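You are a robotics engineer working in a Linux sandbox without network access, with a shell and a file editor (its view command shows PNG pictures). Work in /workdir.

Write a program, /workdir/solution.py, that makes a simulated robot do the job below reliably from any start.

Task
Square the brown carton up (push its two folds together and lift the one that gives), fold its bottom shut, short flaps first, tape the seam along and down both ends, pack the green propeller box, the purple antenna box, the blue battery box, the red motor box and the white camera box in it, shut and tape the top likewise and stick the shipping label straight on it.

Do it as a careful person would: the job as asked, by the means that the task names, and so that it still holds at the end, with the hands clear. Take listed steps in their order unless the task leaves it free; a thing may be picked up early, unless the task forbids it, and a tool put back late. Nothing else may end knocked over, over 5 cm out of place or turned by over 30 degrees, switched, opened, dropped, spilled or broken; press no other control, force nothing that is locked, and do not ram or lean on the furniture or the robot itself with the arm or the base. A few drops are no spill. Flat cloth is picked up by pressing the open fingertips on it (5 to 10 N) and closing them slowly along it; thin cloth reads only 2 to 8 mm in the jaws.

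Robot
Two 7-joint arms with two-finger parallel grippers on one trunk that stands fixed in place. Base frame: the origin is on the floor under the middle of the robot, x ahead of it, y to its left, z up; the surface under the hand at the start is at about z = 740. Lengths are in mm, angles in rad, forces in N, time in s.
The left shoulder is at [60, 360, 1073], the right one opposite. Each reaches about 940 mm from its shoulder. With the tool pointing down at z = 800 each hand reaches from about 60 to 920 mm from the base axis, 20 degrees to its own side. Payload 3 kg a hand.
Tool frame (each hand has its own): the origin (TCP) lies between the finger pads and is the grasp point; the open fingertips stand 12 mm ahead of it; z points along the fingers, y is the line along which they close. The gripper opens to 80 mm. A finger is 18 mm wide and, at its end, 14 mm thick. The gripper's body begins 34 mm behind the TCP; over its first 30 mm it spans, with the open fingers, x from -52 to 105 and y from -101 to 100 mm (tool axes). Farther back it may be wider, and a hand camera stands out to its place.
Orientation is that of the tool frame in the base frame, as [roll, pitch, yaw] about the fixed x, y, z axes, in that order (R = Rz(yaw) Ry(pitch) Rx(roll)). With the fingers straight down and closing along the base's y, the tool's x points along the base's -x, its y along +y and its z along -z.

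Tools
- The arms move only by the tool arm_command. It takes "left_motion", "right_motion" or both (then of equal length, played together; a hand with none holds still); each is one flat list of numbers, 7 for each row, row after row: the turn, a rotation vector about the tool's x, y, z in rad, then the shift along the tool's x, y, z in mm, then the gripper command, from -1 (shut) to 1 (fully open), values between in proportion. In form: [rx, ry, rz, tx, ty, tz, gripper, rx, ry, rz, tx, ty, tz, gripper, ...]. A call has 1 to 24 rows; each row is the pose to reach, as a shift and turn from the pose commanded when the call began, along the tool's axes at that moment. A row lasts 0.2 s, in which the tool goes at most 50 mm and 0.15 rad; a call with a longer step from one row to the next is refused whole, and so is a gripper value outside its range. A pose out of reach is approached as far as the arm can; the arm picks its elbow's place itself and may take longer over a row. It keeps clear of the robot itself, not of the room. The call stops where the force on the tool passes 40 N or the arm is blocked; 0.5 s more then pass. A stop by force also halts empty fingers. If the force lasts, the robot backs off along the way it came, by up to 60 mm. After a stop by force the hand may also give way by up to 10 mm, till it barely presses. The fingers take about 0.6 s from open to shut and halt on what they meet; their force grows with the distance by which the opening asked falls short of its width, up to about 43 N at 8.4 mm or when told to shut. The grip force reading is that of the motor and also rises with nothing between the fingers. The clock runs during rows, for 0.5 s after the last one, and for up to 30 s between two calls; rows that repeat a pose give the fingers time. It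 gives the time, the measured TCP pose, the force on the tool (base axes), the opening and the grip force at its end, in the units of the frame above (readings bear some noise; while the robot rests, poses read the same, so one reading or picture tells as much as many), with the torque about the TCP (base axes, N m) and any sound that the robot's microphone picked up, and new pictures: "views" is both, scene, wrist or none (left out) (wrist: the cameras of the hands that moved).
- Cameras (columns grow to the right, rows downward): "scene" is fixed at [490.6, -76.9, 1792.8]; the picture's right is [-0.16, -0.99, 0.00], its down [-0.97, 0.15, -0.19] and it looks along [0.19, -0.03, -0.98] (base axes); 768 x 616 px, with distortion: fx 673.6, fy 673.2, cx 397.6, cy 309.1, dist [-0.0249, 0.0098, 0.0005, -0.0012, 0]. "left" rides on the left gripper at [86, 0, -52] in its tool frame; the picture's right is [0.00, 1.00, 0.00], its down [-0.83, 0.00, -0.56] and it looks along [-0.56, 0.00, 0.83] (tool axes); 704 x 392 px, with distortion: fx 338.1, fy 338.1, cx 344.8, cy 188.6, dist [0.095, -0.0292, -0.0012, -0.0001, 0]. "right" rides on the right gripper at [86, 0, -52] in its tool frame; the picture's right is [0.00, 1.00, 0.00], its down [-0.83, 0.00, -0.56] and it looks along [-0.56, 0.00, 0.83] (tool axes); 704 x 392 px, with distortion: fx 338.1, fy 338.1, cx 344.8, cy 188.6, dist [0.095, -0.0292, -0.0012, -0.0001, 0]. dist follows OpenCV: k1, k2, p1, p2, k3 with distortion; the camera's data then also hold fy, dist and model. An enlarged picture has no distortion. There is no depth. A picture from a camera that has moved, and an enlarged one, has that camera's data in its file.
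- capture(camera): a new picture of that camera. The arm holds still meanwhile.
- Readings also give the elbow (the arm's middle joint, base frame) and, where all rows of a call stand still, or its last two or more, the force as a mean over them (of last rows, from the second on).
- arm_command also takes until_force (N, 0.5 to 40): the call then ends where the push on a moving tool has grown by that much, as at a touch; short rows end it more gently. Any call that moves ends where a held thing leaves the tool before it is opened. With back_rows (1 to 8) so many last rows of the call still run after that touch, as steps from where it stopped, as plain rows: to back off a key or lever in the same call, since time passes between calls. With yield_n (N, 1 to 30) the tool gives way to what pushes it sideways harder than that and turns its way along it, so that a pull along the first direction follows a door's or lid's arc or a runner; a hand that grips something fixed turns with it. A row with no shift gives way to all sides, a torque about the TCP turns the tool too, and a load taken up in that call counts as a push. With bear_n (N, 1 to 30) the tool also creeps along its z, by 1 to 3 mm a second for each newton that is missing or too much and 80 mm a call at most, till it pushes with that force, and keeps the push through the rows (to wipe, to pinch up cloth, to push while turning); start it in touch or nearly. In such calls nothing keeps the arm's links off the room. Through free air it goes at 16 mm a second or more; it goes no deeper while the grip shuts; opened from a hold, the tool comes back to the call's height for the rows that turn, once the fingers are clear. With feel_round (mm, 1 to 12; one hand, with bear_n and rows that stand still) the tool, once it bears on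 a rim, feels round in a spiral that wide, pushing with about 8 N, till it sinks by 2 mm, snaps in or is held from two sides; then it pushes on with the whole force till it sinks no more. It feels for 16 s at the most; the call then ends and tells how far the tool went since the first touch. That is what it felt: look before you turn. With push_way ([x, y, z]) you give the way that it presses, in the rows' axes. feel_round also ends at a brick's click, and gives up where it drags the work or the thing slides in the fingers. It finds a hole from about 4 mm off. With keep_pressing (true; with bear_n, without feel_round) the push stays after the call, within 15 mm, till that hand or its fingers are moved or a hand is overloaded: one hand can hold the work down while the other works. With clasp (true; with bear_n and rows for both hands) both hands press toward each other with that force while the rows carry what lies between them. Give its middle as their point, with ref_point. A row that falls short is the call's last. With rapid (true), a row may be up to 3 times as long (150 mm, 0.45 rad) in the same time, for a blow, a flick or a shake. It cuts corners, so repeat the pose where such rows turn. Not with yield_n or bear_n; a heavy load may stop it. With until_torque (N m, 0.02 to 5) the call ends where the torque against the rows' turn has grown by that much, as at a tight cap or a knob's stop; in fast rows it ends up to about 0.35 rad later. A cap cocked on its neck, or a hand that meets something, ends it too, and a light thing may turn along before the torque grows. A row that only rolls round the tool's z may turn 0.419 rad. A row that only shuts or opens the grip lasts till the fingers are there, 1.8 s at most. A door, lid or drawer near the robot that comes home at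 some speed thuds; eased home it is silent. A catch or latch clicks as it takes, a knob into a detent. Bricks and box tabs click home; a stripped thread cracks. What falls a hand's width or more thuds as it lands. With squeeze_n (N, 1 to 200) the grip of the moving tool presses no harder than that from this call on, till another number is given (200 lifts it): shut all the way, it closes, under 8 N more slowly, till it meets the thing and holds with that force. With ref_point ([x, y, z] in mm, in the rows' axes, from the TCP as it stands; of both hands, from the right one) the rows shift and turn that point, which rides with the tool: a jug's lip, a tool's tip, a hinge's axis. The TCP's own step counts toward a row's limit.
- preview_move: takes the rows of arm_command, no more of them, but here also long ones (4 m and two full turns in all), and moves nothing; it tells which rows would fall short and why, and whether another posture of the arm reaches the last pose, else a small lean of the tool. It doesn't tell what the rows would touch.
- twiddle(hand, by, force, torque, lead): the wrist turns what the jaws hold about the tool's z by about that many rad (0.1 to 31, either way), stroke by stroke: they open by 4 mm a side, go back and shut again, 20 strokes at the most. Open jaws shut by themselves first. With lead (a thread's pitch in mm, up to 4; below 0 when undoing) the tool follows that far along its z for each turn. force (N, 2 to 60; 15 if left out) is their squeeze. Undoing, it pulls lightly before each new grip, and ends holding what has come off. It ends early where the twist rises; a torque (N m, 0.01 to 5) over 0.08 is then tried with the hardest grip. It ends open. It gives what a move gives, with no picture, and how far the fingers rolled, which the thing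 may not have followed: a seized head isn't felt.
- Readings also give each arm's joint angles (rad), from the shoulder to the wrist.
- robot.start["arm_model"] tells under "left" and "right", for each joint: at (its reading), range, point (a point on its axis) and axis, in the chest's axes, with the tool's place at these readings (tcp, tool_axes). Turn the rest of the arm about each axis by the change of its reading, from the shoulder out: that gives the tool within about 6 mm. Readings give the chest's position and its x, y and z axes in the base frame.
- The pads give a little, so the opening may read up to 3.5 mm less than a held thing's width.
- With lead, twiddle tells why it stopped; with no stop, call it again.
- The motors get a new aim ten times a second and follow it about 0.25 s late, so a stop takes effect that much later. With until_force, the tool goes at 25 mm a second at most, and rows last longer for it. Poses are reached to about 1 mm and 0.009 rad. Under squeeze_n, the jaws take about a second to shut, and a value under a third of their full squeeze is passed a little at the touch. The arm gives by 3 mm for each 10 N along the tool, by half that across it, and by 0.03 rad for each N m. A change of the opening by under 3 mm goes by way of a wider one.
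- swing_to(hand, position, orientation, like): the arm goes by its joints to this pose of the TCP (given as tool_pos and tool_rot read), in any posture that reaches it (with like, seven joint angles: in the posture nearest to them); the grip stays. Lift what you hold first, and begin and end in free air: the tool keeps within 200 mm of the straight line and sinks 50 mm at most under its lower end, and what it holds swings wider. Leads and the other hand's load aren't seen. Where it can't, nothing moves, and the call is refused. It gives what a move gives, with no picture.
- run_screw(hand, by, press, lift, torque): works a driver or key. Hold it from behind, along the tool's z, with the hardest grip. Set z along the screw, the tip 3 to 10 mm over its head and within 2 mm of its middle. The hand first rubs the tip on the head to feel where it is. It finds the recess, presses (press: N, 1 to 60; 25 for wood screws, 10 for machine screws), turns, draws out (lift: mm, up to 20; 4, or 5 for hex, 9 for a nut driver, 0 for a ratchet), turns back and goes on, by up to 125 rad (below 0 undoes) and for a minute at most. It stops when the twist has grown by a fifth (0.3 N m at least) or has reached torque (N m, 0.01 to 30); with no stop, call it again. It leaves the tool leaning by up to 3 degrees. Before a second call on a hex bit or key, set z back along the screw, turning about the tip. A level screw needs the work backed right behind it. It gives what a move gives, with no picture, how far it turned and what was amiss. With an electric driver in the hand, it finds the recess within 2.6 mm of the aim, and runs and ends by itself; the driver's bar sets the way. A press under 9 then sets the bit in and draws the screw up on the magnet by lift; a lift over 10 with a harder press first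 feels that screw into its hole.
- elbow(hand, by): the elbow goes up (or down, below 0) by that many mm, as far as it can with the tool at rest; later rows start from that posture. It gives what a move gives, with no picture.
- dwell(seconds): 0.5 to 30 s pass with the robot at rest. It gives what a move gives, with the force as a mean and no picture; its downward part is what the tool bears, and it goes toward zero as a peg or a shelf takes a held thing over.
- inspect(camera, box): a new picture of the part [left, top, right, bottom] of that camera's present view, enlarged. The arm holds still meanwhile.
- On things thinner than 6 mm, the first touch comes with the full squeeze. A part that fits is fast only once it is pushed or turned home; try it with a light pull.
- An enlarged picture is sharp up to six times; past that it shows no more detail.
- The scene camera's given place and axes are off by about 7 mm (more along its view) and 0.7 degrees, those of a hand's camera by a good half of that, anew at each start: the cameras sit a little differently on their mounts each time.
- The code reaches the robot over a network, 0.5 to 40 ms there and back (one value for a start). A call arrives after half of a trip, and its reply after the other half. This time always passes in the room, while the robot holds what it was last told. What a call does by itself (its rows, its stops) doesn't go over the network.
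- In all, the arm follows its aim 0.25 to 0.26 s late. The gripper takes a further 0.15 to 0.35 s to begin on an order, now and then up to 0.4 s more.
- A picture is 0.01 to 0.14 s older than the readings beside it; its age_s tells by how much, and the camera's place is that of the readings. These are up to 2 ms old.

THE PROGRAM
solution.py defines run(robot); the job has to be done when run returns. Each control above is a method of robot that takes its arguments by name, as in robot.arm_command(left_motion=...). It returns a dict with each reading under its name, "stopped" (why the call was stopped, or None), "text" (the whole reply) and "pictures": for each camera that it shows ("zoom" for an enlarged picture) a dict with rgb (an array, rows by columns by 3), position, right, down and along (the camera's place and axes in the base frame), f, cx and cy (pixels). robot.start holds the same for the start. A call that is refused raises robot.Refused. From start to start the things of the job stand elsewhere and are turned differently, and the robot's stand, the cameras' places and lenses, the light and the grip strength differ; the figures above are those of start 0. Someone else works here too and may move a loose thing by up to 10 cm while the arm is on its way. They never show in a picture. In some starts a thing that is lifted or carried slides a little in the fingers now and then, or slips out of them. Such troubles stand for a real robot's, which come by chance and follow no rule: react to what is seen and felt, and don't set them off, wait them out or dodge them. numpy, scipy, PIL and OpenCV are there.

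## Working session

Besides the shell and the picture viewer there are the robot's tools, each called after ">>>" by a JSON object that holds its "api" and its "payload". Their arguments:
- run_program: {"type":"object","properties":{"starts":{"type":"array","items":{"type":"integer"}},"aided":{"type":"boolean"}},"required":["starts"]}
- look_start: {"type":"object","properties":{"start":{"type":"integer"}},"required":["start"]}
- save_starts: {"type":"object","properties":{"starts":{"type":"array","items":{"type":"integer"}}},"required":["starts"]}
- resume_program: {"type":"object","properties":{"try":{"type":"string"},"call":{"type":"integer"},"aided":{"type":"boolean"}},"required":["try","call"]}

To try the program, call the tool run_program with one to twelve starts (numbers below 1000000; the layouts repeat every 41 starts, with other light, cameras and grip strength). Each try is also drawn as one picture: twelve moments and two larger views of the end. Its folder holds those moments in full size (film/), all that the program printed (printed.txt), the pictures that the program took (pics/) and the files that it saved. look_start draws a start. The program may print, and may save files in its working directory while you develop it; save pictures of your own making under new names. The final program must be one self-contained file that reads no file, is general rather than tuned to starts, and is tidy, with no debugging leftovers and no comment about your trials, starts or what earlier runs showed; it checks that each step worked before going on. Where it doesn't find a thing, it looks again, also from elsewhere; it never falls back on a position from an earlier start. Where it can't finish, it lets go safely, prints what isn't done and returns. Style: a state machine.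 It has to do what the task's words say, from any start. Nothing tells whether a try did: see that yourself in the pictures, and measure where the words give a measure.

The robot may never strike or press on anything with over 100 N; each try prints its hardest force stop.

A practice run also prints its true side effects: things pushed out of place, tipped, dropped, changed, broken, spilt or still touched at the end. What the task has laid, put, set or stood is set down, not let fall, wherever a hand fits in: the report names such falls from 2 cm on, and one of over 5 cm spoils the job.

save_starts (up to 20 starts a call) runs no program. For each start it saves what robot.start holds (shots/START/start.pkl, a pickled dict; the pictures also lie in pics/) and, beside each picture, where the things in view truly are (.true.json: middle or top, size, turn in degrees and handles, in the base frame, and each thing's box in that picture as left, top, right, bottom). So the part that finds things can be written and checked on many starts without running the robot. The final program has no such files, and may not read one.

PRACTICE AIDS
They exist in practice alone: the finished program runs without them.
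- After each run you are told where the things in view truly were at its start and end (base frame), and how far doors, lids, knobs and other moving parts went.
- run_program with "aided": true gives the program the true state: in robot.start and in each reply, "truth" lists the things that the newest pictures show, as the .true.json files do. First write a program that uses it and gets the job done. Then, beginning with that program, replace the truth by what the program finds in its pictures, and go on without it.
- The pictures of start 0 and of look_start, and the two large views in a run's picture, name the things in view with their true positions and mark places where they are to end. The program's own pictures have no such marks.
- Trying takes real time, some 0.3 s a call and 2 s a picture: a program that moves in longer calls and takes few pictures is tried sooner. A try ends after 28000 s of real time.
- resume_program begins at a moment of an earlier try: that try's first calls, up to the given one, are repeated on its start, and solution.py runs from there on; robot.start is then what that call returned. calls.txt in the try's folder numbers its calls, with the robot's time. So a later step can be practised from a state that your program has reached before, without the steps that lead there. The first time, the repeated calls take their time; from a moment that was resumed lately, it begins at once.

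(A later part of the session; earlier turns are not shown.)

```bash
cd /workdir; ls src dev runs | head -150; wc -l src/*; cat src/10_geometry.py src/20_shapes.py
```

```text
dev:
E.pkl
base0.py
cal
cam.py
data.py
e1.py
e10.py
e11.py
e12.py
e13.py
e14.py
e15.py
e16.py
e17.py
e18.py
e19.py
e2.py
e20.py
e21.py
e22.py
e23.py
e24.py
e25.py
e3.py
e4.py
e5.py
e6.py
e7.py
e8.py
e9.py
k1.py
k10.py
k11.py
k2.py
k3.py
k4.py
k5.py
k6.py
k7.py
k8.py
k9.py
kin.py
lay.pkl
lib.py
m0.png
m1.png
m2.png
m3.png
m4.png
mk.py
mont.py
p1.py
pr.sh
t1.py
t2.py
t3.py
t4.py
tab.py
v.png
v2.png

runs:
002_start1
005_start0
006_start0
007_start21
008_start21
009_start21
010_start21
011_start21
012_start21
013_start21
014_start21
015_start21
016_start21
017_start21
018_start21
019_start21
020_start21
021_start21
022_start21
023_start21
024_start21
025_start21
026_start21
027_start21
028_start21
029_start21
030_start21
031_start21
032_start21
033_start21
034_start21
035_start21
036_start21
037_start21
038_start21
039_start21
040_start21
041_start21
042_start21
043_start21
044_start21
045_start0
045_start1
045_start10
045_start11
045_start2
045_start3
045_start4
045_start5
045_start6
045_start7
045_start8
045_start9

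src:
10_geometry.py
20_shapes.py
30_vision.py
40_paths.py
50_arms.py
60_planning.py
  138 src/10_geometry.py
  117 src/20_shapes.py
  498 src/30_vision.py
  262 src/40_paths.py
  153 src/50_arms.py
  151 src/60_planning.py
 1319 total
"""Erect a flat carton, tape its bottom, pack five boxes, tape its top and label it.

Lengths are in mm, angles in degrees and forces in N, in the robot's base frame.
The file has five parts: geometry, shapes of the things, vision, arms, and the job's state machine.
"""
import itertools
import math
from collections import namedtuple

import cv2
import numpy as np
from scipy.spatial.transform import Rotation

# ---------------------------------------------------------------- geometry

X, Y, Z = np.eye(3)
TABLE = 740.0
HANDS = ('left', 'right')
SIDE = {'left': 1, 'right': -1}


def unit(v):
    v = np.asarray(v, float)
    return v / np.linalg.norm(v, axis=-1, keepdims=True)


def rot(axis, degrees):
    """The matrix of a turn about a unit axis."""
    x, y, z = axis
    c, s = math.cos(math.radians(degrees)), math.sin(math.radians(degrees))
    k = 1 - c
    return np.array([[c + x * x * k, x * y * k - z * s, x * z * k + y * s],
                     [x * y * k + z * s, c + y * y * k, y * z * k - x * s],
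                     [x * z * k - y * s, y * z * k + x * s, c + z * z * k]])


def wrap(angle, period=360):
    return (angle + period / 2) % period - period / 2


def at_height(point, z):
    return np.array([point[0], point[1], z], float)


class Place(namedtuple('Place', 'x y yaw')):
    """A place and heading on the table. Calling it maps local x, y and the height z to the base frame."""

    @property
    def axes(self):
        cos, sin = math.cos(math.radians(self.yaw)), math.sin(math.radians(self.yaw))
        return np.array([[cos, -sin, 0], [sin, cos, 0], [0, 0, 1]])

    @property
    def xy(self):
        return np.array([self.x, self.y])

    def __call__(self, x=0.0, y=0.0, z=0.0):
        return self.all(np.array([x, y, z], float))

    def all(self, points):
        return points @ self.axes.T + [self.x, self.y, 0]

    def local(self, point):
        return (np.asarray(point) - self()) @ self.axes

    def moved(self, x=0.0, y=0.0, turn=0.0):
        return Place(*self(x, y)[:2], self.yaw + turn)

    def toward(self, other, share):
        return Place(*(np.array(self) + (np.array(other) - self) * share))

    def gap(self, other):
        return float(np.linalg.norm(self.xy - other.xy))


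class Block:
    """A cuboid, given by its centre, half sizes and axes."""

    def __init__(self, centre, half, axes=np.eye(3), colour=None):
        self.centre, self.half = np.asarray(centre, float), np.asarray(half, float)
        self.axes, self.colour = axes, colour

    @classmethod
    def spanning(cls, xs, ys, zs, colour=None):
        ends = np.sort(np.array([xs, ys, zs], float))
        return cls(ends.mean(1), (ends[:, 1] - ends[:, 0]) / 2, colour=colour)

    def carried(self, origin, axes):
        return Block(origin + axes @ self.centre, self.half, axes @ self.axes, self.colour)

    def grown(self, by):
        return Block(self.centre, np.maximum(self.half + by, 0.1), self.axes, self.colour)

    def corners(self):
        return self.centre + (CORNERS * self.half) @ self.axes.T

    def edges(self):
        return self.corners()[EDGES]

    def distance(self, points):
        """Signed distance of points from the surface."""
        out = np.abs((points - self.centre) @ self.axes) - self.half
        return np.linalg.norm(np.maximum(out, 0), axis=-1) + np.minimum(out.max(-1), 0)

    def blocks_sight(self, eye, points, reach=1.0):
        """Whether the lines from the eye to the points pass through, within that share of their length."""
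        start, way = (eye - self.centre) @ self.axes, (points - eye) @ self.axes
        way = np.where(np.abs(way) < 1e-9, 1e-9, way)
        a, b = (-self.half - start) / way, (self.half - start) / way
        enter, leave = np.minimum(a, b).max(-1), np.maximum(a, b).min(-1)
        return (enter < leave) & (enter < reach) & (leave > 0)


CORNERS = np.array(list(itertools.product((-1, 1), repeat=3)))
EDGES = np.array([(i, i | bit) for i in range(8) for bit in (1, 2, 4) if not i & bit])


def sample_lines(lines, spacing):
    """Points along line segments, as (segment number, share of its length)."""
    counts = np.round(np.linalg.norm(lines[:, 1] - lines[:, 0], axis=1) / spacing).astype(int)
    which = np.repeat(np.arange(len(lines)), counts)
    share = (np.arange(len(which)) - np.repeat(np.cumsum(counts) - counts, counts) + 0.5) / counts[which]
    return which, share


def points_on(lines, which, share):
    return lines[which, 0] + (lines[which, 1] - lines[which, 0]) * share[:, None]


def outline(corners):
    corners = np.asarray(corners, float)
    return list(zip(corners, np.roll(corners, -1, 0)))


def circle(x, y, z, radius, count=20):
    turn = np.linspace(0, 2 * np.pi, count, endpoint=False)
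    return np.column_stack([x + radius * np.cos(turn), y + radius * np.sin(turn), np.full(count, z)])


# ---------------------------------------------------------------- shapes of the things

CARD = 3.6                      # thickness of the card
HALF_LONG, HALF_SHORT = 106.8, 76.8     # from the carton's middle to the middle of a wall
FLAP = 75.0
LONG_HINGE, SHORT_HINGE = 50.5, 46.9    # from half the walls' height to the flaps' hinges
MIDDLE = {'inverted': TABLE + 126.2, 'upright': TABLE + 52.2}    # half the walls' height
BOXES = {'green': (104, 36, 24), 'purple': (88, 28, 26), 'blue': (72, 38, 32),
         'red': (44, 44, 34), 'white': (40, 40, 32)}
LABEL_HEIGHT = TABLE + 75
GUN_HEIGHT = TABLE + 29


class Shape:
    """What a thing looks like about its place: solid blocks, further edges and spots of known colour."""

    def __init__(self, blocks=(), lines=(), spots=(), hull=None, spacing=8):
        self.blocks, self.spots, self.spacing = list(blocks), list(spots), spacing
        self.lines = np.concatenate([b.edges() for b in blocks] + [np.reshape(lines, (-1, 2, 3))])
        self.hull = self.blocks if hull is None else hull


def box_shape(colour, size):
    length, width, height = size
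    return Shape([Block([0, 0, TABLE + height / 2], [length / 2, width / 2, height / 2], colour=colour)], spacing=4)


def flat_shape():
    """The folded carton: the short panel lies on top at +y, the long one at -y."""
    low, high = TABLE + 7.5, TABLE + 12
    lines = [([-125.5, -180, high], [125.5, -180, high]), ([-122, 180, low], [122, 180, low])]
    for s in (-1, 1):
        lines += [([s * 125.5, -180, high], [s * 125.5, 28, high]), ([s * 122, 32, high - 2], [s * 122, 180, low])]
        lines += [([s * 52, y, high - 1], [s * 122, y, high - 1]) for y in (28, 28, 32, 32)]
    inside = [(x, y, high) for x in (-105, 0, 105) for y in (-160, -60, 80, 160)]
    return Shape(lines=lines, spots=[('brown', np.array(inside, float))],
                 hull=[Block.spanning((-126, 126), (-183, 183), (TABLE, high + 1))])


def carton_shape(attitude, flaps=(0, 0, 0, 0), skew=0.0):
    """The opened carton, its long walls along x when it stands and along y when it lies.

    The upper flaps at -x, +x, -y and +y, the first four blocks, are bent inward by the given angles.
    """
    lean = rot(Z, -skew)
    sides = [(X * s * HALF_LONG, lean @ rot(Z, 90 - 90 * s), 73, SHORT_HINGE) for s in (-1, 1)]
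    sides += [(lean @ Y * s * HALF_SHORT, rot(Z, 90 * s), 105, LONG_HINGE) for s in (-1, 1)]
    below = 0 if attitude == 'upright' else FLAP
    blocks = []
    for (centre, axes, half, hinge), angle in zip(sides, flaps):
        bent = rot(Y, -angle)
        blocks.append(Block(Z * hinge + bent @ Z * FLAP / 2, (CARD / 2, half, FLAP / 2), bent).carried(centre, axes))
    for centre, axes, half, hinge in sides:
        blocks.append(Block(centre - Z * below / 2, (CARD / 2, half + 2, hinge + below / 2), axes))
    if attitude == 'lying':
        middle = TABLE + CARD / 2 + HALF_SHORT * np.cos(np.radians(skew))
        return Shape([b.carried(Z * middle, np.column_stack([Y, Z, X])) for b in blocks], spacing=10)
    return Shape([b.carried(Z * MIDDLE[attitude], np.eye(3)) for b in blocks], spacing=10)


def gun_shape():
    """The tape gun on its side, nose along +x."""
    top = TABLE + 54
    handle = Block.spanning((-152, -25), (-28.6, -6.6), (GUN_HEIGHT - 13, GUN_HEIGHT + 13), 'red')
    lines = outline(circle(36, 8, top, 54)) + outline(circle(36, 8, top, 37)) + outline(circle(142, -51, top, 12, 10))
    spots = [('red', circle(36, 8, top, 27, 12)), ('orange', circle(36, 8, top, 46, 12))]
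    hull = [handle, Block.spanning((-50, 154), (-64, -15), (TABLE, top + 4)),
            Block.spanning((-18, 90), (-15, 62), (TABLE, top + 4))]
    return Shape([handle], lines, spots, hull, spacing=6)


def feeder_shape():
    """The label on its feeder, the free end at -x."""
    body = Block.spanning((-18, 88), (-58, 58), (TABLE, LABEL_HEIGHT - 1.5))
    label = Block.spanning((-50, 50), (-31, 31), (LABEL_HEIGHT - 0.2, LABEL_HEIGHT), 'white')
    beside = [(x, y, LABEL_HEIGHT) for x, y in ((0, 45), (0, -45), (40, 45), (40, -45), (70, 35), (70, 0), (70, -35))]
    return Shape([body, label], spots=[('dark', np.array(beside))], spacing=6,
                 hull=[Block.spanning((-27, 91), (-60, 60), (TABLE, LABEL_HEIGHT)), label])


def label_shape(z):
    return Shape([Block([0, 0, z], [50, 31, .1], colour='white')], spacing=5)


def board_shape():
    """The instruction board, its foot along y at x = 0."""
    axes = rot(Y, 28)
    face = Block(Z * TABLE + axes @ [1, 0, 148], (1, 210, 148), axes, 'white')
    return Shape([face], spacing=12, hull=[face.grown(2), Block.spanning((100, 193), (-210, 210), (TABLE, TABLE + 200))])


def shirts_shape():
    pile = Block.spanning((-122, 122), (-108, 108), (TABLE, TABLE + 62), 'orange')
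    return Shape([pile], spacing=15, hull=[pile.grown(6)])


def pads_shape(opening):
    """Edges of the dark finger pads, in the tool's frame."""
    lines = []
    for s in (-1, 1):
        face, back = s * (opening / 2 + 2), s * (opening / 2 + 9.2)
        lines += [([9.2, back, 9.3], [9.2, back, -4.3]), ([9.2, back - s * .3, -4.3], [-9.2, back - s * .3, -4.3]),
                  ([9.2, face, 10], [9.2, back - s, 10]), ([-9.2, face, -4.3], [-9.2, back, -4.3])]
    return np.array(lines, float)


def finger_blocks(opening):
    """The fingers, a little enlarged, in the tool's frame."""
    blocks = []
    for s in (-1, 1):
        face = opening / 2
        blocks += [Block.spanning((-11, 11), (s * (face - 2), s * (face + 16)), (-8, 13)),
                   Block.spanning((-12, 12), (s * (face + 4), s * (face + 22)), (-14, -2)),
                   Block.spanning((-12, 12), (s * (face + 6), s * (face + 29)), (-36, -9))]
    return blocks
```

```bash
cd /workdir; cat src/30_vision.py
```

```text
# ---------------------------------------------------------------- vision

EDGE_BINS = 12                  # directions of edges that are told apart
UNSEEN = 0.15                   # what a point out of sight counts for
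Fit = namedtuple('Fit', 'place extra edges colour seen')


def ramp(value, zero, one):
    return np.clip((value - zero) / (one - zero), 0, 1)


# Colours, from the logarithms of red/green, blue/green and brightness, each relative to the table's.
COLOURS = {
    'red': lambda a, b, v: ramp(a, .35, .6) * ramp(b, -.8, -.5),
    'green': lambda a, b, v: ramp(a, -.25, -.45) * ramp(b, .3, .1),
    'blue': lambda a, b, v: ramp(a, -.35, -.55) * ramp(b, .45, .65),
    'purple': lambda a, b, v: ramp(a, -.3, -.15) * ramp(b, .45, .65),
    'orange': lambda a, b, v: ramp(b, -.45, -.75),
    'white': lambda a, b, v: ramp(b, .08, .2) * ramp(b, .7, .55) * ramp(a, -.5, -.35) * ramp(v, -.8, -.4),
    'brown': lambda a, b, v: ramp(np.abs(a), .25, .15) * ramp(b, .22, .12) * ramp(b, -.7, -.5),
    'dark': lambda a, b, v: ramp(v, -.4, -.7) * ramp(b, -.2, .1),
}


class View:
    """An undistorted picture with its camera, and maps of its edges and colours."""

    def __init__(self, picture):
        self.eye = np.array(picture['position'], float)
        self.axes = np.column_stack([picture['right'], picture['down'], picture['along']])
        self.focal = np.array([picture['f'], picture.get('fy', picture['f'])])
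        self.centre = np.array([picture['cx'], picture['cy']])
        self.height, self.width = picture['rgb'].shape[:2]
        lens = np.array([[self.focal[0], 0, self.centre[0]], [0, self.focal[1], self.centre[1]], [0, 0, 1]])
        u, v = cv2.initUndistortRectifyMap(lens, np.array(picture.get('dist', np.zeros(5)), float), None, lens,
                                           (self.width, self.height), cv2.CV_32FC1)
        self.rgb = cv2.remap(picture['rgb'], u, v, cv2.INTER_CUBIC, borderMode=cv2.BORDER_REPLICATE)
        self.valid = (u > 2) & (u < self.width - 3) & (v > 2) & (v < self.height - 3)
        self.valid[[0, -1]] = self.valid[:, [0, -1]] = False
        self.wood = np.zeros(3)
        self.tool = None
        self.maps = {}

    def project(self, points):
        seen = (points - self.eye) @ self.axes
        return self.centre + self.focal * seen[..., :2] / np.maximum(seen[..., 2:], 1.0)

    def on_plane(self, pixels, z):
        pixels = np.asarray(pixels, float)
        rays = np.concatenate([(pixels - self.centre) / self.focal, np.ones_like(pixels[..., :1])], -1) @ self.axes.T
        return self.eye + rays * (z - self.eye[2]) / np.minimum(rays[..., 2:], -1e-3)

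    def cover(self, blocks):
        """Leave out the parts of the picture that these blocks fill."""
        mask = np.zeros((self.height, self.width), np.uint8)
        for block in blocks:
            corners = block.corners()
            ahead = (corners - self.eye) @ self.axes[:, 2] > 10
            if ahead.sum() > 3:
                cv2.fillConvexPoly(mask, cv2.convexHull(self.project(corners[ahead]).astype(np.int32)), 1)
        self.valid &= mask == 0

    def tones(self):
        if 'tones' not in self.maps:
            red, green, blue = np.moveaxis(np.log(cv2.GaussianBlur(self.rgb.astype(np.float32), (0, 0), .8) + 4), -1, 0)
            self.maps['tones'] = np.stack([red - green, blue - green, green])
        return self.maps['tones']

    def colour(self, name):
        if name not in self.maps:
            share = COLOURS[name](*(self.tones() - self.wood[:, None, None].astype(np.float32)))
            self.maps[name] = np.where(self.valid, share, .3).astype(np.float32)
        return self.maps[name]

    def edges(self, spread=0):
        """Per direction, how surely a sharp edge runs through each pixel, or within the spread of it."""
        if ('edges', spread) in self.maps:
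            return self.maps['edges', spread]
        if spread:
            near = np.ones((2 * spread + 1,) * 2, np.uint8)
            maps = [cv2.GaussianBlur(cv2.dilate(m, near), (0, 0), spread / 2) - cv2.blur(m, (41, 41))
                    for m in self.edges()]
        else:
            picture = np.log(self.rgb.astype(np.float32) + 12)
            fine, broad = (self.gradient_forms(picture, sigma) for sigma in (.9, 3.))
            maps = []
            for angle in np.arange(EDGE_BINS) * np.pi / EDGE_BINS:
                weights = np.float32([np.cos(angle) ** 2, np.sin(2 * angle), np.sin(angle) ** 2])
                across = np.maximum(fine @ weights, 0)
                along = np.maximum(fine[..., 0] + fine[..., 2] - across, 0)
                sharp = np.sqrt(across) - .7 * np.sqrt(along) - np.sqrt(np.maximum(broad @ weights, 0))
                sharp = np.maximum(sharp - .003, 0)
                maps.append(sharp / (sharp + .025))
        self.maps['edges', spread] = np.where(self.valid, np.array(maps), np.float32(UNSEEN))
        return self.maps['edges', spread]

    @staticmethod
    def gradient_forms(picture, sigma):
        smooth = cv2.GaussianBlur(picture, (0, 0), sigma)
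        du, dv = (cv2.Sobel(smooth, cv2.CV_32F, *order, scale=1 / 8) for order in ((1, 0), (0, 1)))
        return np.stack([cv2.transform(p, np.full((1, 3), 1 / 3)) for p in (du * du, du * dv, dv * dv)], -1)

    def index(self, pixels):
        u = np.clip(pixels[..., 0] + .5, 0, self.width - 1).astype(np.int32)
        return np.clip(pixels[..., 1] + .5, 0, self.height - 1).astype(np.int32), u

    def sweep(self, points, shifts):
        """The pixels' flat indices of points (columns) under each of many shifts (rows)."""
        a, b = np.float32((points - self.eye) @ self.axes).T, np.float32(shifts @ self.axes).T[..., None]
        nearness = 1 / np.maximum(a[2] + b[2], 1)
        u, v = (np.clip((a[k] + b[k]) * nearness * float(self.focal[k]) + float(self.centre[k] + .5), 0, size - 1)
                for k, size in enumerate((self.width, self.height)))
        return v.astype(np.int32) * self.width + u.astype(np.int32)

    def colour_at(self, name, points):
        return self.colour(name)[self.index(self.project(points))]

    def crossings(self, points, tangents):
        """For points of edges: their pixels, the normals in the picture and the normals' bins."""
        pixels = self.project(points)
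        way = self.project(points + tangents) - pixels
        normals = unit(np.stack([-way[:, 1], way[:, 0] + 1e-9], -1))
        bins = np.round(np.arctan2(normals[:, 1], normals[:, 0]) * EDGE_BINS / np.pi).astype(int) % EDGE_BINS
        return pixels, normals, bins

    def edges_at(self, pixels, bins):
        """Edge evidence at pixels (points by offsets), interpolated."""
        u = np.clip(pixels[..., 0], 0, self.width - 1)
        v = np.clip(pixels[..., 1], 0, self.height - 1) + bins[:, None] * self.height
        return cv2.remap(self.edges().reshape(-1, self.width), u.astype(np.float32), v.astype(np.float32),
                         cv2.INTER_LINEAR)

    def blobs(self, name, z, least):
        """Where the larger patches of a colour lie, if at this height."""
        mask = cv2.morphologyEx((self.colour(name) > .5).astype(np.uint8), cv2.MORPH_CLOSE, np.ones((5, 5), np.uint8))
        _, _, stats, centres = cv2.connectedComponentsWithStats(mask)
        found = []
        for area, centre in zip(stats[1:, cv2.CC_STAT_AREA], centres[1:]):
            point = self.on_plane(centre, z)
            size = area * (np.linalg.norm(point - self.eye) / self.focal[0]) ** 2
            if size > least:
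                found.append((point, size))
        return found


def in_sight(view, points, blocks):
    pulled = points + unit(view.eye - points) * .8
    free = np.ones(len(points), bool)
    for block in blocks:
        free &= ~block.grown(-.05).blocks_sight(view.eye, pulled)
    return free


def placed(blocks, place):
    return [b.carried(place(), place.axes) for b in blocks]


def visible_edges(view, shape, place, screens=(), thin=1):
    """The samples of a shape's edges that nothing hides from this view."""
    which, share = sample_lines(shape.lines, shape.spacing * thin)
    points = place.all(points_on(shape.lines, which, share))
    free = in_sight(view, points, placed(shape.blocks, place) + list(screens))
    return which[free], share[free]


def colour_probes(view, shape, place, screens=()):
    """Local points that should show a colour (+1), and points just outside the outline that should not (-1)."""
    probes = [(name, points, 1) for name, points in shape.spots]
    eye = place.local(view.eye)
    for block in shape.blocks:
        if block.colour:
            rim = shape.spacing
            inner, outer = block.grown(-rim).edges(), block.grown(rim).edges()
            inner, outer = (points_on(e, *sample_lines(e, 3 * rim)) for e in (inner, outer))
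            probes += [(block.colour, inner, 1),
                       (block.colour, outer[~block.grown(rim / 2).blocks_sight(eye, outer, np.inf)], -1)]
    probes = [(n, p[in_sight(view, place.all(p), screens)], s) for n, p, s in probes]
    return [p for p in probes if len(p[1])]


def colour_score(view, probes, place, shifts):
    """How well the colours agree, from -1 to 1, for each shift of the place."""
    total, count = np.zeros(len(shifts)), 0
    for name, points, sign in probes:
        total += sign * view.colour(name).take(view.sweep(place.all(points), shifts)).mean(1)
        count += sign > 0
    return total / max(count, 1)


def search(shape, views, about, radius, turns, screens=(), keep=3):
    """The most likely places within a radius of a place, with headings turned by the given angles."""
    step = max(shape.spacing * .8, radius / 25)
    steps = np.arange(-(radius // step), radius // step + 1) * step
    shifts = np.array([(x, y, 0) for x in steps for y in steps])
    scores = np.zeros((len(turns), len(shifts)))
    for view in views:
        spread = int(np.clip(.6 * step * view.focal[0] / np.linalg.norm(view.eye - about(z=TABLE + 40)), 2, 12))
        for row, turn in zip(scores, turns):
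            place = about.moved(turn=turn)
            which, share = visible_edges(view, shape, place, screens, thin=2.5)
            if len(which):
                points = place.all(points_on(shape.lines, which, share))
                bins = view.crossings(points, unit(np.diff(shape.lines[which], axis=1)[:, 0]) @ place.axes.T)[2]
                row += view.edges(spread).take(view.sweep(points, shifts) + bins * view.valid.size).mean(1)
            row += .5 * colour_score(view, colour_probes(view, shape, place, screens), place, shifts)
    found = []
    for rank in np.argsort(scores, axis=None)[:-300:-1]:
        turn, shift = np.unravel_index(rank, scores.shape)
        place = Place(*(about.xy + shifts[shift, :2]), about.yaw + turns[turn])
        if all(place.gap(p) > 2.5 * step or abs(wrap(place.yaw - p.yaw)) > 15 for p in found):
            found.append(place)
        if len(found) == keep:
            break
    return found


def align(lines_of, values, spans, views, samples_of):
    """Refine parameters till the lines that they give lie on the pictures' edges.

    The first three parameters are searched together and the others one by one, in narrowing ranges.
    """
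    values, spans = np.array(values, float), np.array(spans, float)
    grid = np.array(list(itertools.product(np.linspace(-1, 1, 9), repeat=3)))
    line = np.linspace(-1, 1, 25)
    for scale in (1, .45, .18, .06):
        lines = lines_of(values)
        nudged = [lines_of(values + .01 * d) for d in np.diag(spans)]
        profiles, slopes = [], []
        for view in views:
            which, share = samples_of(view, values)
            points = points_on(lines, which, share)
            pixels, normals, bins = view.crossings(points, unit(lines[which, 1] - lines[which, 0]))
            inside = view.valid[view.index(pixels)]
            if inside.sum() < 5:
                continue
            slope = np.column_stack([((view.project(points_on(n, which, share)) - pixels) * normals).sum(1)
                                     for n in nudged])[inside] * 100 * scale
            reach = np.abs(slope[:, :3]).sum(1).mean() * 2 + 2
            offsets = np.linspace(-reach, reach, 81)
            profile = view.edges_at(pixels[inside, None] + normals[inside, None] * offsets[:, None], bins[inside])
            blur = max(.4, np.abs(slope[:, :3]).max(1).mean() / 7) * 40 / reach
            profiles.append(cv2.GaussianBlur(profile, (2 * int(3 * blur + 1) + 1, 1), blur))
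            slopes.append(slope * 40 / reach)
        if not profiles:
            break
        profile, slope = np.concatenate(profiles), np.concatenate(slopes)
        rows = np.arange(len(profile))

        def best(trials):
            columns = np.clip(trials @ slope.T + 40.5, 0, 80).astype(np.int32)
            return trials[np.argmax(profile[rows, columns].mean(1) - 1e-4 * (trials ** 2).sum(1))]

        step = best(np.pad(grid, ((0, 0), (0, len(values) - 3))))
        for k in range(3, len(values)):
            step = best(step + np.outer(line, np.eye(len(values))[k]))
        values += step * spans * scale
    return values


def judge(shape, place, views, screens=()):
    """How well edges and colours agree with the shape at this place, and how much of it the best view shows."""
    edges, colours, seen = [], [], []
    for view in views:
        which, share = visible_edges(view, shape, place, screens)
        points = place.all(points_on(shape.lines, which, share))
        pixels, normals, bins = view.crossings(points, unit(np.diff(shape.lines[which], axis=1)[:, 0]) @ place.axes.T)
        inside = view.valid[view.index(pixels)]
        if inside.sum() > 5:
            across = pixels[inside, None] + normals[inside, None] * np.linspace(-1, 1, 3)[:, None]
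            edges.append(view.edges_at(across, bins[inside]).max(1).mean())
            colours.append(colour_score(view, colour_probes(view, shape, place, screens), place, np.zeros((1, 3)))[0])
            seen.append(inside.mean())
    if not seen:
        return 0.0, 0.0, 0.0
    weights = np.square(seen)
    return np.average(edges, weights=weights), np.average(colours, weights=weights), max(seen)


def refine(make, views, place, extra=(), extra_spans=(), screens=(), span=None):
    """Fit a shape's place, and the further parameters of its maker, from a near guess."""
    shape = make(*extra)
    size = np.abs(shape.lines[..., :2]).max()
    span = span or shape.spacing

    def lines_of(values):
        return Place(*values[:3]).all(make(*values[3:]).lines)

    def samples_of(view, values):
        return visible_edges(view, make(*values[3:]), Place(*values[:3]), screens)

    values = align(lines_of, [*place, *extra], [span, span, np.degrees(span / size), *extra_spans], views, samples_of)
    place, extra = Place(*values[:3]), tuple(values[3:])
    return Fit(place, extra, *judge(make(*extra), place, views, screens))


def merit(fit):
    return (fit.edges + fit.colour) * min(1.0, .3 + fit.seen)


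def calibrate(view, origin, axes, opening):
    """How the hand's camera truly sits, from its view of the pads: a shift in the tool's axes and a roll.

    Also gives how well the pads' outline was matched.
    """
    pads = pads_shape(opening)
    which, share = sample_lines(pads, 1.0)
    local = points_on(pads, which, share)
    points = origin + local @ axes.T
    pixels, normals, bins = view.crossings(points, unit(np.diff(pads[which], axis=1)[:, 0]) @ axes.T)
    middles = view.project(origin + np.outer(np.sign(local[:, 1]), Y * (opening / 2 + 3)) @ axes.T)
    outward = 2.5 * normals * np.sign(((pixels - middles) * normals).sum(1, keepdims=True))
    shifts = np.array(list(itertools.product(np.arange(-14, 14.1), repeat=3)))
    trials = view.project(points - (shifts @ axes.T)[:, None])
    bright = np.where(view.valid, view.tones()[2], np.nan)
    contrast = np.clip(bright[view.index(trials + outward)] - bright[view.index(trials - outward)], -.8, .8)
    guess = shifts[np.argmax(np.nan_to_num(contrast, nan=.2).mean(1))]

    def lines_of(values):
        return view.eye + (origin + (pads - values[:3]) @ axes.T - view.eye) @ rot(view.axes[:, 2], values[3])

    values = align(lines_of, [*guess, 0], [1.5, 1.5, 1.5, 1], [view], lambda *_: (which, share))
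    pixels = view.project(points_on(lines_of(values), which, share))
    return values[:3], values[3], view.edges_at(pixels[:, None], bins).mean()


def best_fit(make, views, guesses, **options):
    fits = [refine(make, views, guess, **options) for guess in guesses]
    return max(fits, key=merit, default=None)


def patches(views, colour, z, least, most):
    """Places on the table where patches of a colour and of about the right size are seen."""
    found = []
    for view in views:
        for point, size in view.blobs(colour, z, least):
            on_table = 200 < point[0] < 1150 and -850 < point[1] < 750
            if size < most and on_table and all(np.linalg.norm(point - p) > 20 for p in found):
                found.append(point)
    return found


def showing(views, point):
    return [v for v in views if v.valid[v.index(v.project(point))]]


def find_box(views, colour, size, screens=()):
    length, width, height = size
    shape, fits = box_shape(colour, size), []
    turns = np.arange(0, 90 if length == width else 180, 7.5)
    for point in patches(views, colour, TABLE + height / 2, .2 * length * width, 4 * length * width):
        near = showing(views, point)
        guesses = search(shape, near, Place(*point[:2], 0), 20, turns, screens, keep=2)
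        fits.append(best_fit(lambda: shape, near, guesses, screens=screens))
    return max(fits, key=merit, default=None)


def find_gun(views, screens=()):
    shape, fits = gun_shape(), []
    for hub in patches(views, 'red', TABLE + 54, 2500, 9000):
        near = showing(views, hub)
        poses = [Place(*hub[:2], yaw).moved(-36, -8) for yaw in range(-180, 180, 5)]
        pose = max(poses, key=lambda p: sum(colour_score(v, colour_probes(v, shape, p), p, np.zeros((1, 3)))[0]
                                            for v in near))
        guesses = search(shape, near, pose, 15, np.arange(-6, 7, 3), screens, keep=1)
        fits.append(best_fit(lambda: shape, near, guesses, screens=screens))
    return max(fits, key=merit, default=None)


def find_feeder(views):
    shape, fits = feeder_shape(), []
    for point in patches(views, 'white', LABEL_HEIGHT, 1500, 12000):
        near = showing(views, point)
        if any(v.colour_at('dark', circle(*point, 55)).mean() > .35 for v in near):
            fits.append(best_fit(lambda: shape, near, search(shape, near, Place(*point[:2], 0), 25,
                                                             np.arange(-180, 180, 8), keep=2)))
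    return max(fits, key=merit, default=None)


def find_large(shape, views, about, radius, turns):
    """Find a large thing in a wide area: roughly first, then finely."""
    guesses = [search(shape, views, rough, 16, np.arange(-4, 5, 2), keep=1)[0]
               for rough in search(shape, views, about, radius, turns, keep=4)]
    return best_fit(lambda: shape, views, guesses)


def find_table_edge(views):
    """The x of the table's near edge, where the floor's colour gives way to the wood's."""
    xs = np.arange(100, 560, 4)
    points = np.array([[(x, y, TABLE) for y in range(-600, 400, 20)] for x in xs], float)
    wood = np.mean([view.colour_at('brown', points).mean(1) for view in views], axis=0)
    return float(xs[np.argmax(np.correlate(wood, np.repeat([-1, 1], 10), 'valid')) + 10])


def support(views, lines, blocks, spacing):
    """How many samples of these lines lie on edges, less a toll for each one in sight."""
    which, share = sample_lines(lines, spacing)
    points, tangents = points_on(lines, which, share), unit(np.diff(lines[which], axis=1)[:, 0])
    total = 0.0
    for view in views:
        pixels, normals, bins = view.crossings(points, tangents)
        free = in_sight(view, points, blocks) & view.valid[view.index(pixels)]
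        if free.any():
            across = pixels[free, None] + normals[free, None] * np.linspace(-1.5, 1.5, 4)[:, None]
            total += (view.edges_at(across, bins[free]).max(1) - .25).sum()
    return total


def find_flaps(views, attitude, place, flaps, skew):
    """The angles of the upper flaps, each tried over its whole range; a hidden one keeps its guess."""
    flaps = list(flaps)
    for k in (2, 3, 0, 1):
        def score(angle):
            blocks = placed(carton_shape(attitude, flaps[:k] + [angle] + flaps[k + 1:], skew).blocks, place)
            return support(views, blocks[k].edges(), blocks, 8) - 2 * min(1, abs(angle - flaps[k]) / 30)
        flaps[k] = max(np.arange(-100, 101, 3), key=score)
    return flaps


def find_carton(views, attitude, about, flaps, skew, radius):
    """Fit the opened carton; the fit's further parameters are the four flaps and the skew."""
    def make(*extra):
        return carton_shape(attitude, extra[:4], extra[4])

    shape = make(*flaps, skew)
    guesses = [about]
    if radius > 30:
        guesses = search(shape, views, about, radius, np.arange(-30, 31, 5))
    guesses = [search(shape, views, guess, 17, np.arange(-6, 7, 3), keep=1)[0] for guess in guesses]
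    fit = best_fit(make, views, guesses, extra=(*flaps, skew), extra_spans=(10, 10, 10, 10, 8))
    if attitude != 'lying':
        flaps = find_flaps(views, attitude, fit.place, fit.extra[:4], fit.extra[4])
        fit = refine(make, views, fit.place, (*flaps, fit.extra[4]), (4, 4, 4, 4, 3), span=5)
    return fit


class Eyes:
    """Takes pictures and keeps what is known of the cameras: their true mounting and the table's colour in each."""

    def __init__(self, robot):
        self.robot = robot
        self.mounts = {hand: (np.eye(3), np.zeros(3)) for hand in HANDS}
        self.wood = {}

    def look(self, camera):
        reply = self.robot.capture(camera=camera)
        view = View(reply['pictures'][camera])
        view.wood = self.wood.get(camera, view.wood)
        if camera in HANDS:
            view.tool = origin, axes, opening = tool_pose(reply, camera)
            turn, shift = self.mounts[camera]
            view.eye = origin + axes @ (turn @ axes.T @ (view.eye - origin) + shift)
            view.axes = axes @ turn @ axes.T @ view.axes
            view.cover([block.carried(origin, axes) for block in finger_blocks(opening)])
        return view

    def mount(self, hand):
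        """Correct a hand camera's place by its view of the open fingers. Tells whether they were seen well."""
        reply = self.robot.capture(camera=hand)
        view = View(reply['pictures'][hand])
        origin, axes, opening = tool_pose(reply, hand)
        shift, roll, evidence = calibrate(view, origin, axes, opening)
        if evidence > .35:
            eye, turn = (view.eye - origin) @ axes, rot(view.axes[:, 2] @ axes, roll)
            self.mounts[hand] = turn, shift + eye - turn @ eye
        return evidence > .35

    def trim(self, hand, views, shape, place):
        """Correct the camera's remaining tilt: two views from different sides must agree on a flat thing's place."""
        fits = [refine(lambda: shape, [view], place) for view in views]
        if min(fit.edges for fit in fits) < .4 or min(fit.seen for fit in fits) < .45:
            return
        point = place(z=TABLE + 10)
        drifts = []
        for view in views:
            moves = np.cross(view.axes.T[:2], point - view.tool[0])
            ray = point - view.eye
            drifts.append((moves - np.outer(moves[:, 2], ray / ray[2]))[:, :2].T)
        tilt = np.linalg.solve(drifts[0] - drifts[1], fits[1].place.xy - fits[0].place.xy)
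        if np.linalg.norm(tilt) < .03:
            turn = Rotation.from_rotvec(views[0].axes[:, :2] @ tilt @ views[0].tool[1]).as_matrix()
            self.mounts[hand] = tuple(turn @ part for part in self.mounts[hand])

    def learn_wood(self, camera, views):
        points = np.array([(x, y, TABLE) for x in range(420, 800, 10) for y in range(-650, 300, 10)], float)
        tones = []
        for view in views:
            rows, columns = view.index(view.project(points))
            tones.append(view.tones()[:, rows, columns][:, view.valid[rows, columns]])
        self.wood[camera] = np.median(np.hstack(tones), axis=1)
        for view in views:
            view.wood = self.wood[camera]


def tool_pose(reply, hand):
    axes = Rotation.from_euler('xyz', reply[hand + '_tool_rot']).as_matrix()
    return np.array(reply[hand + '_tool_pos'], float), axes, reply[hand + '_opening']
```

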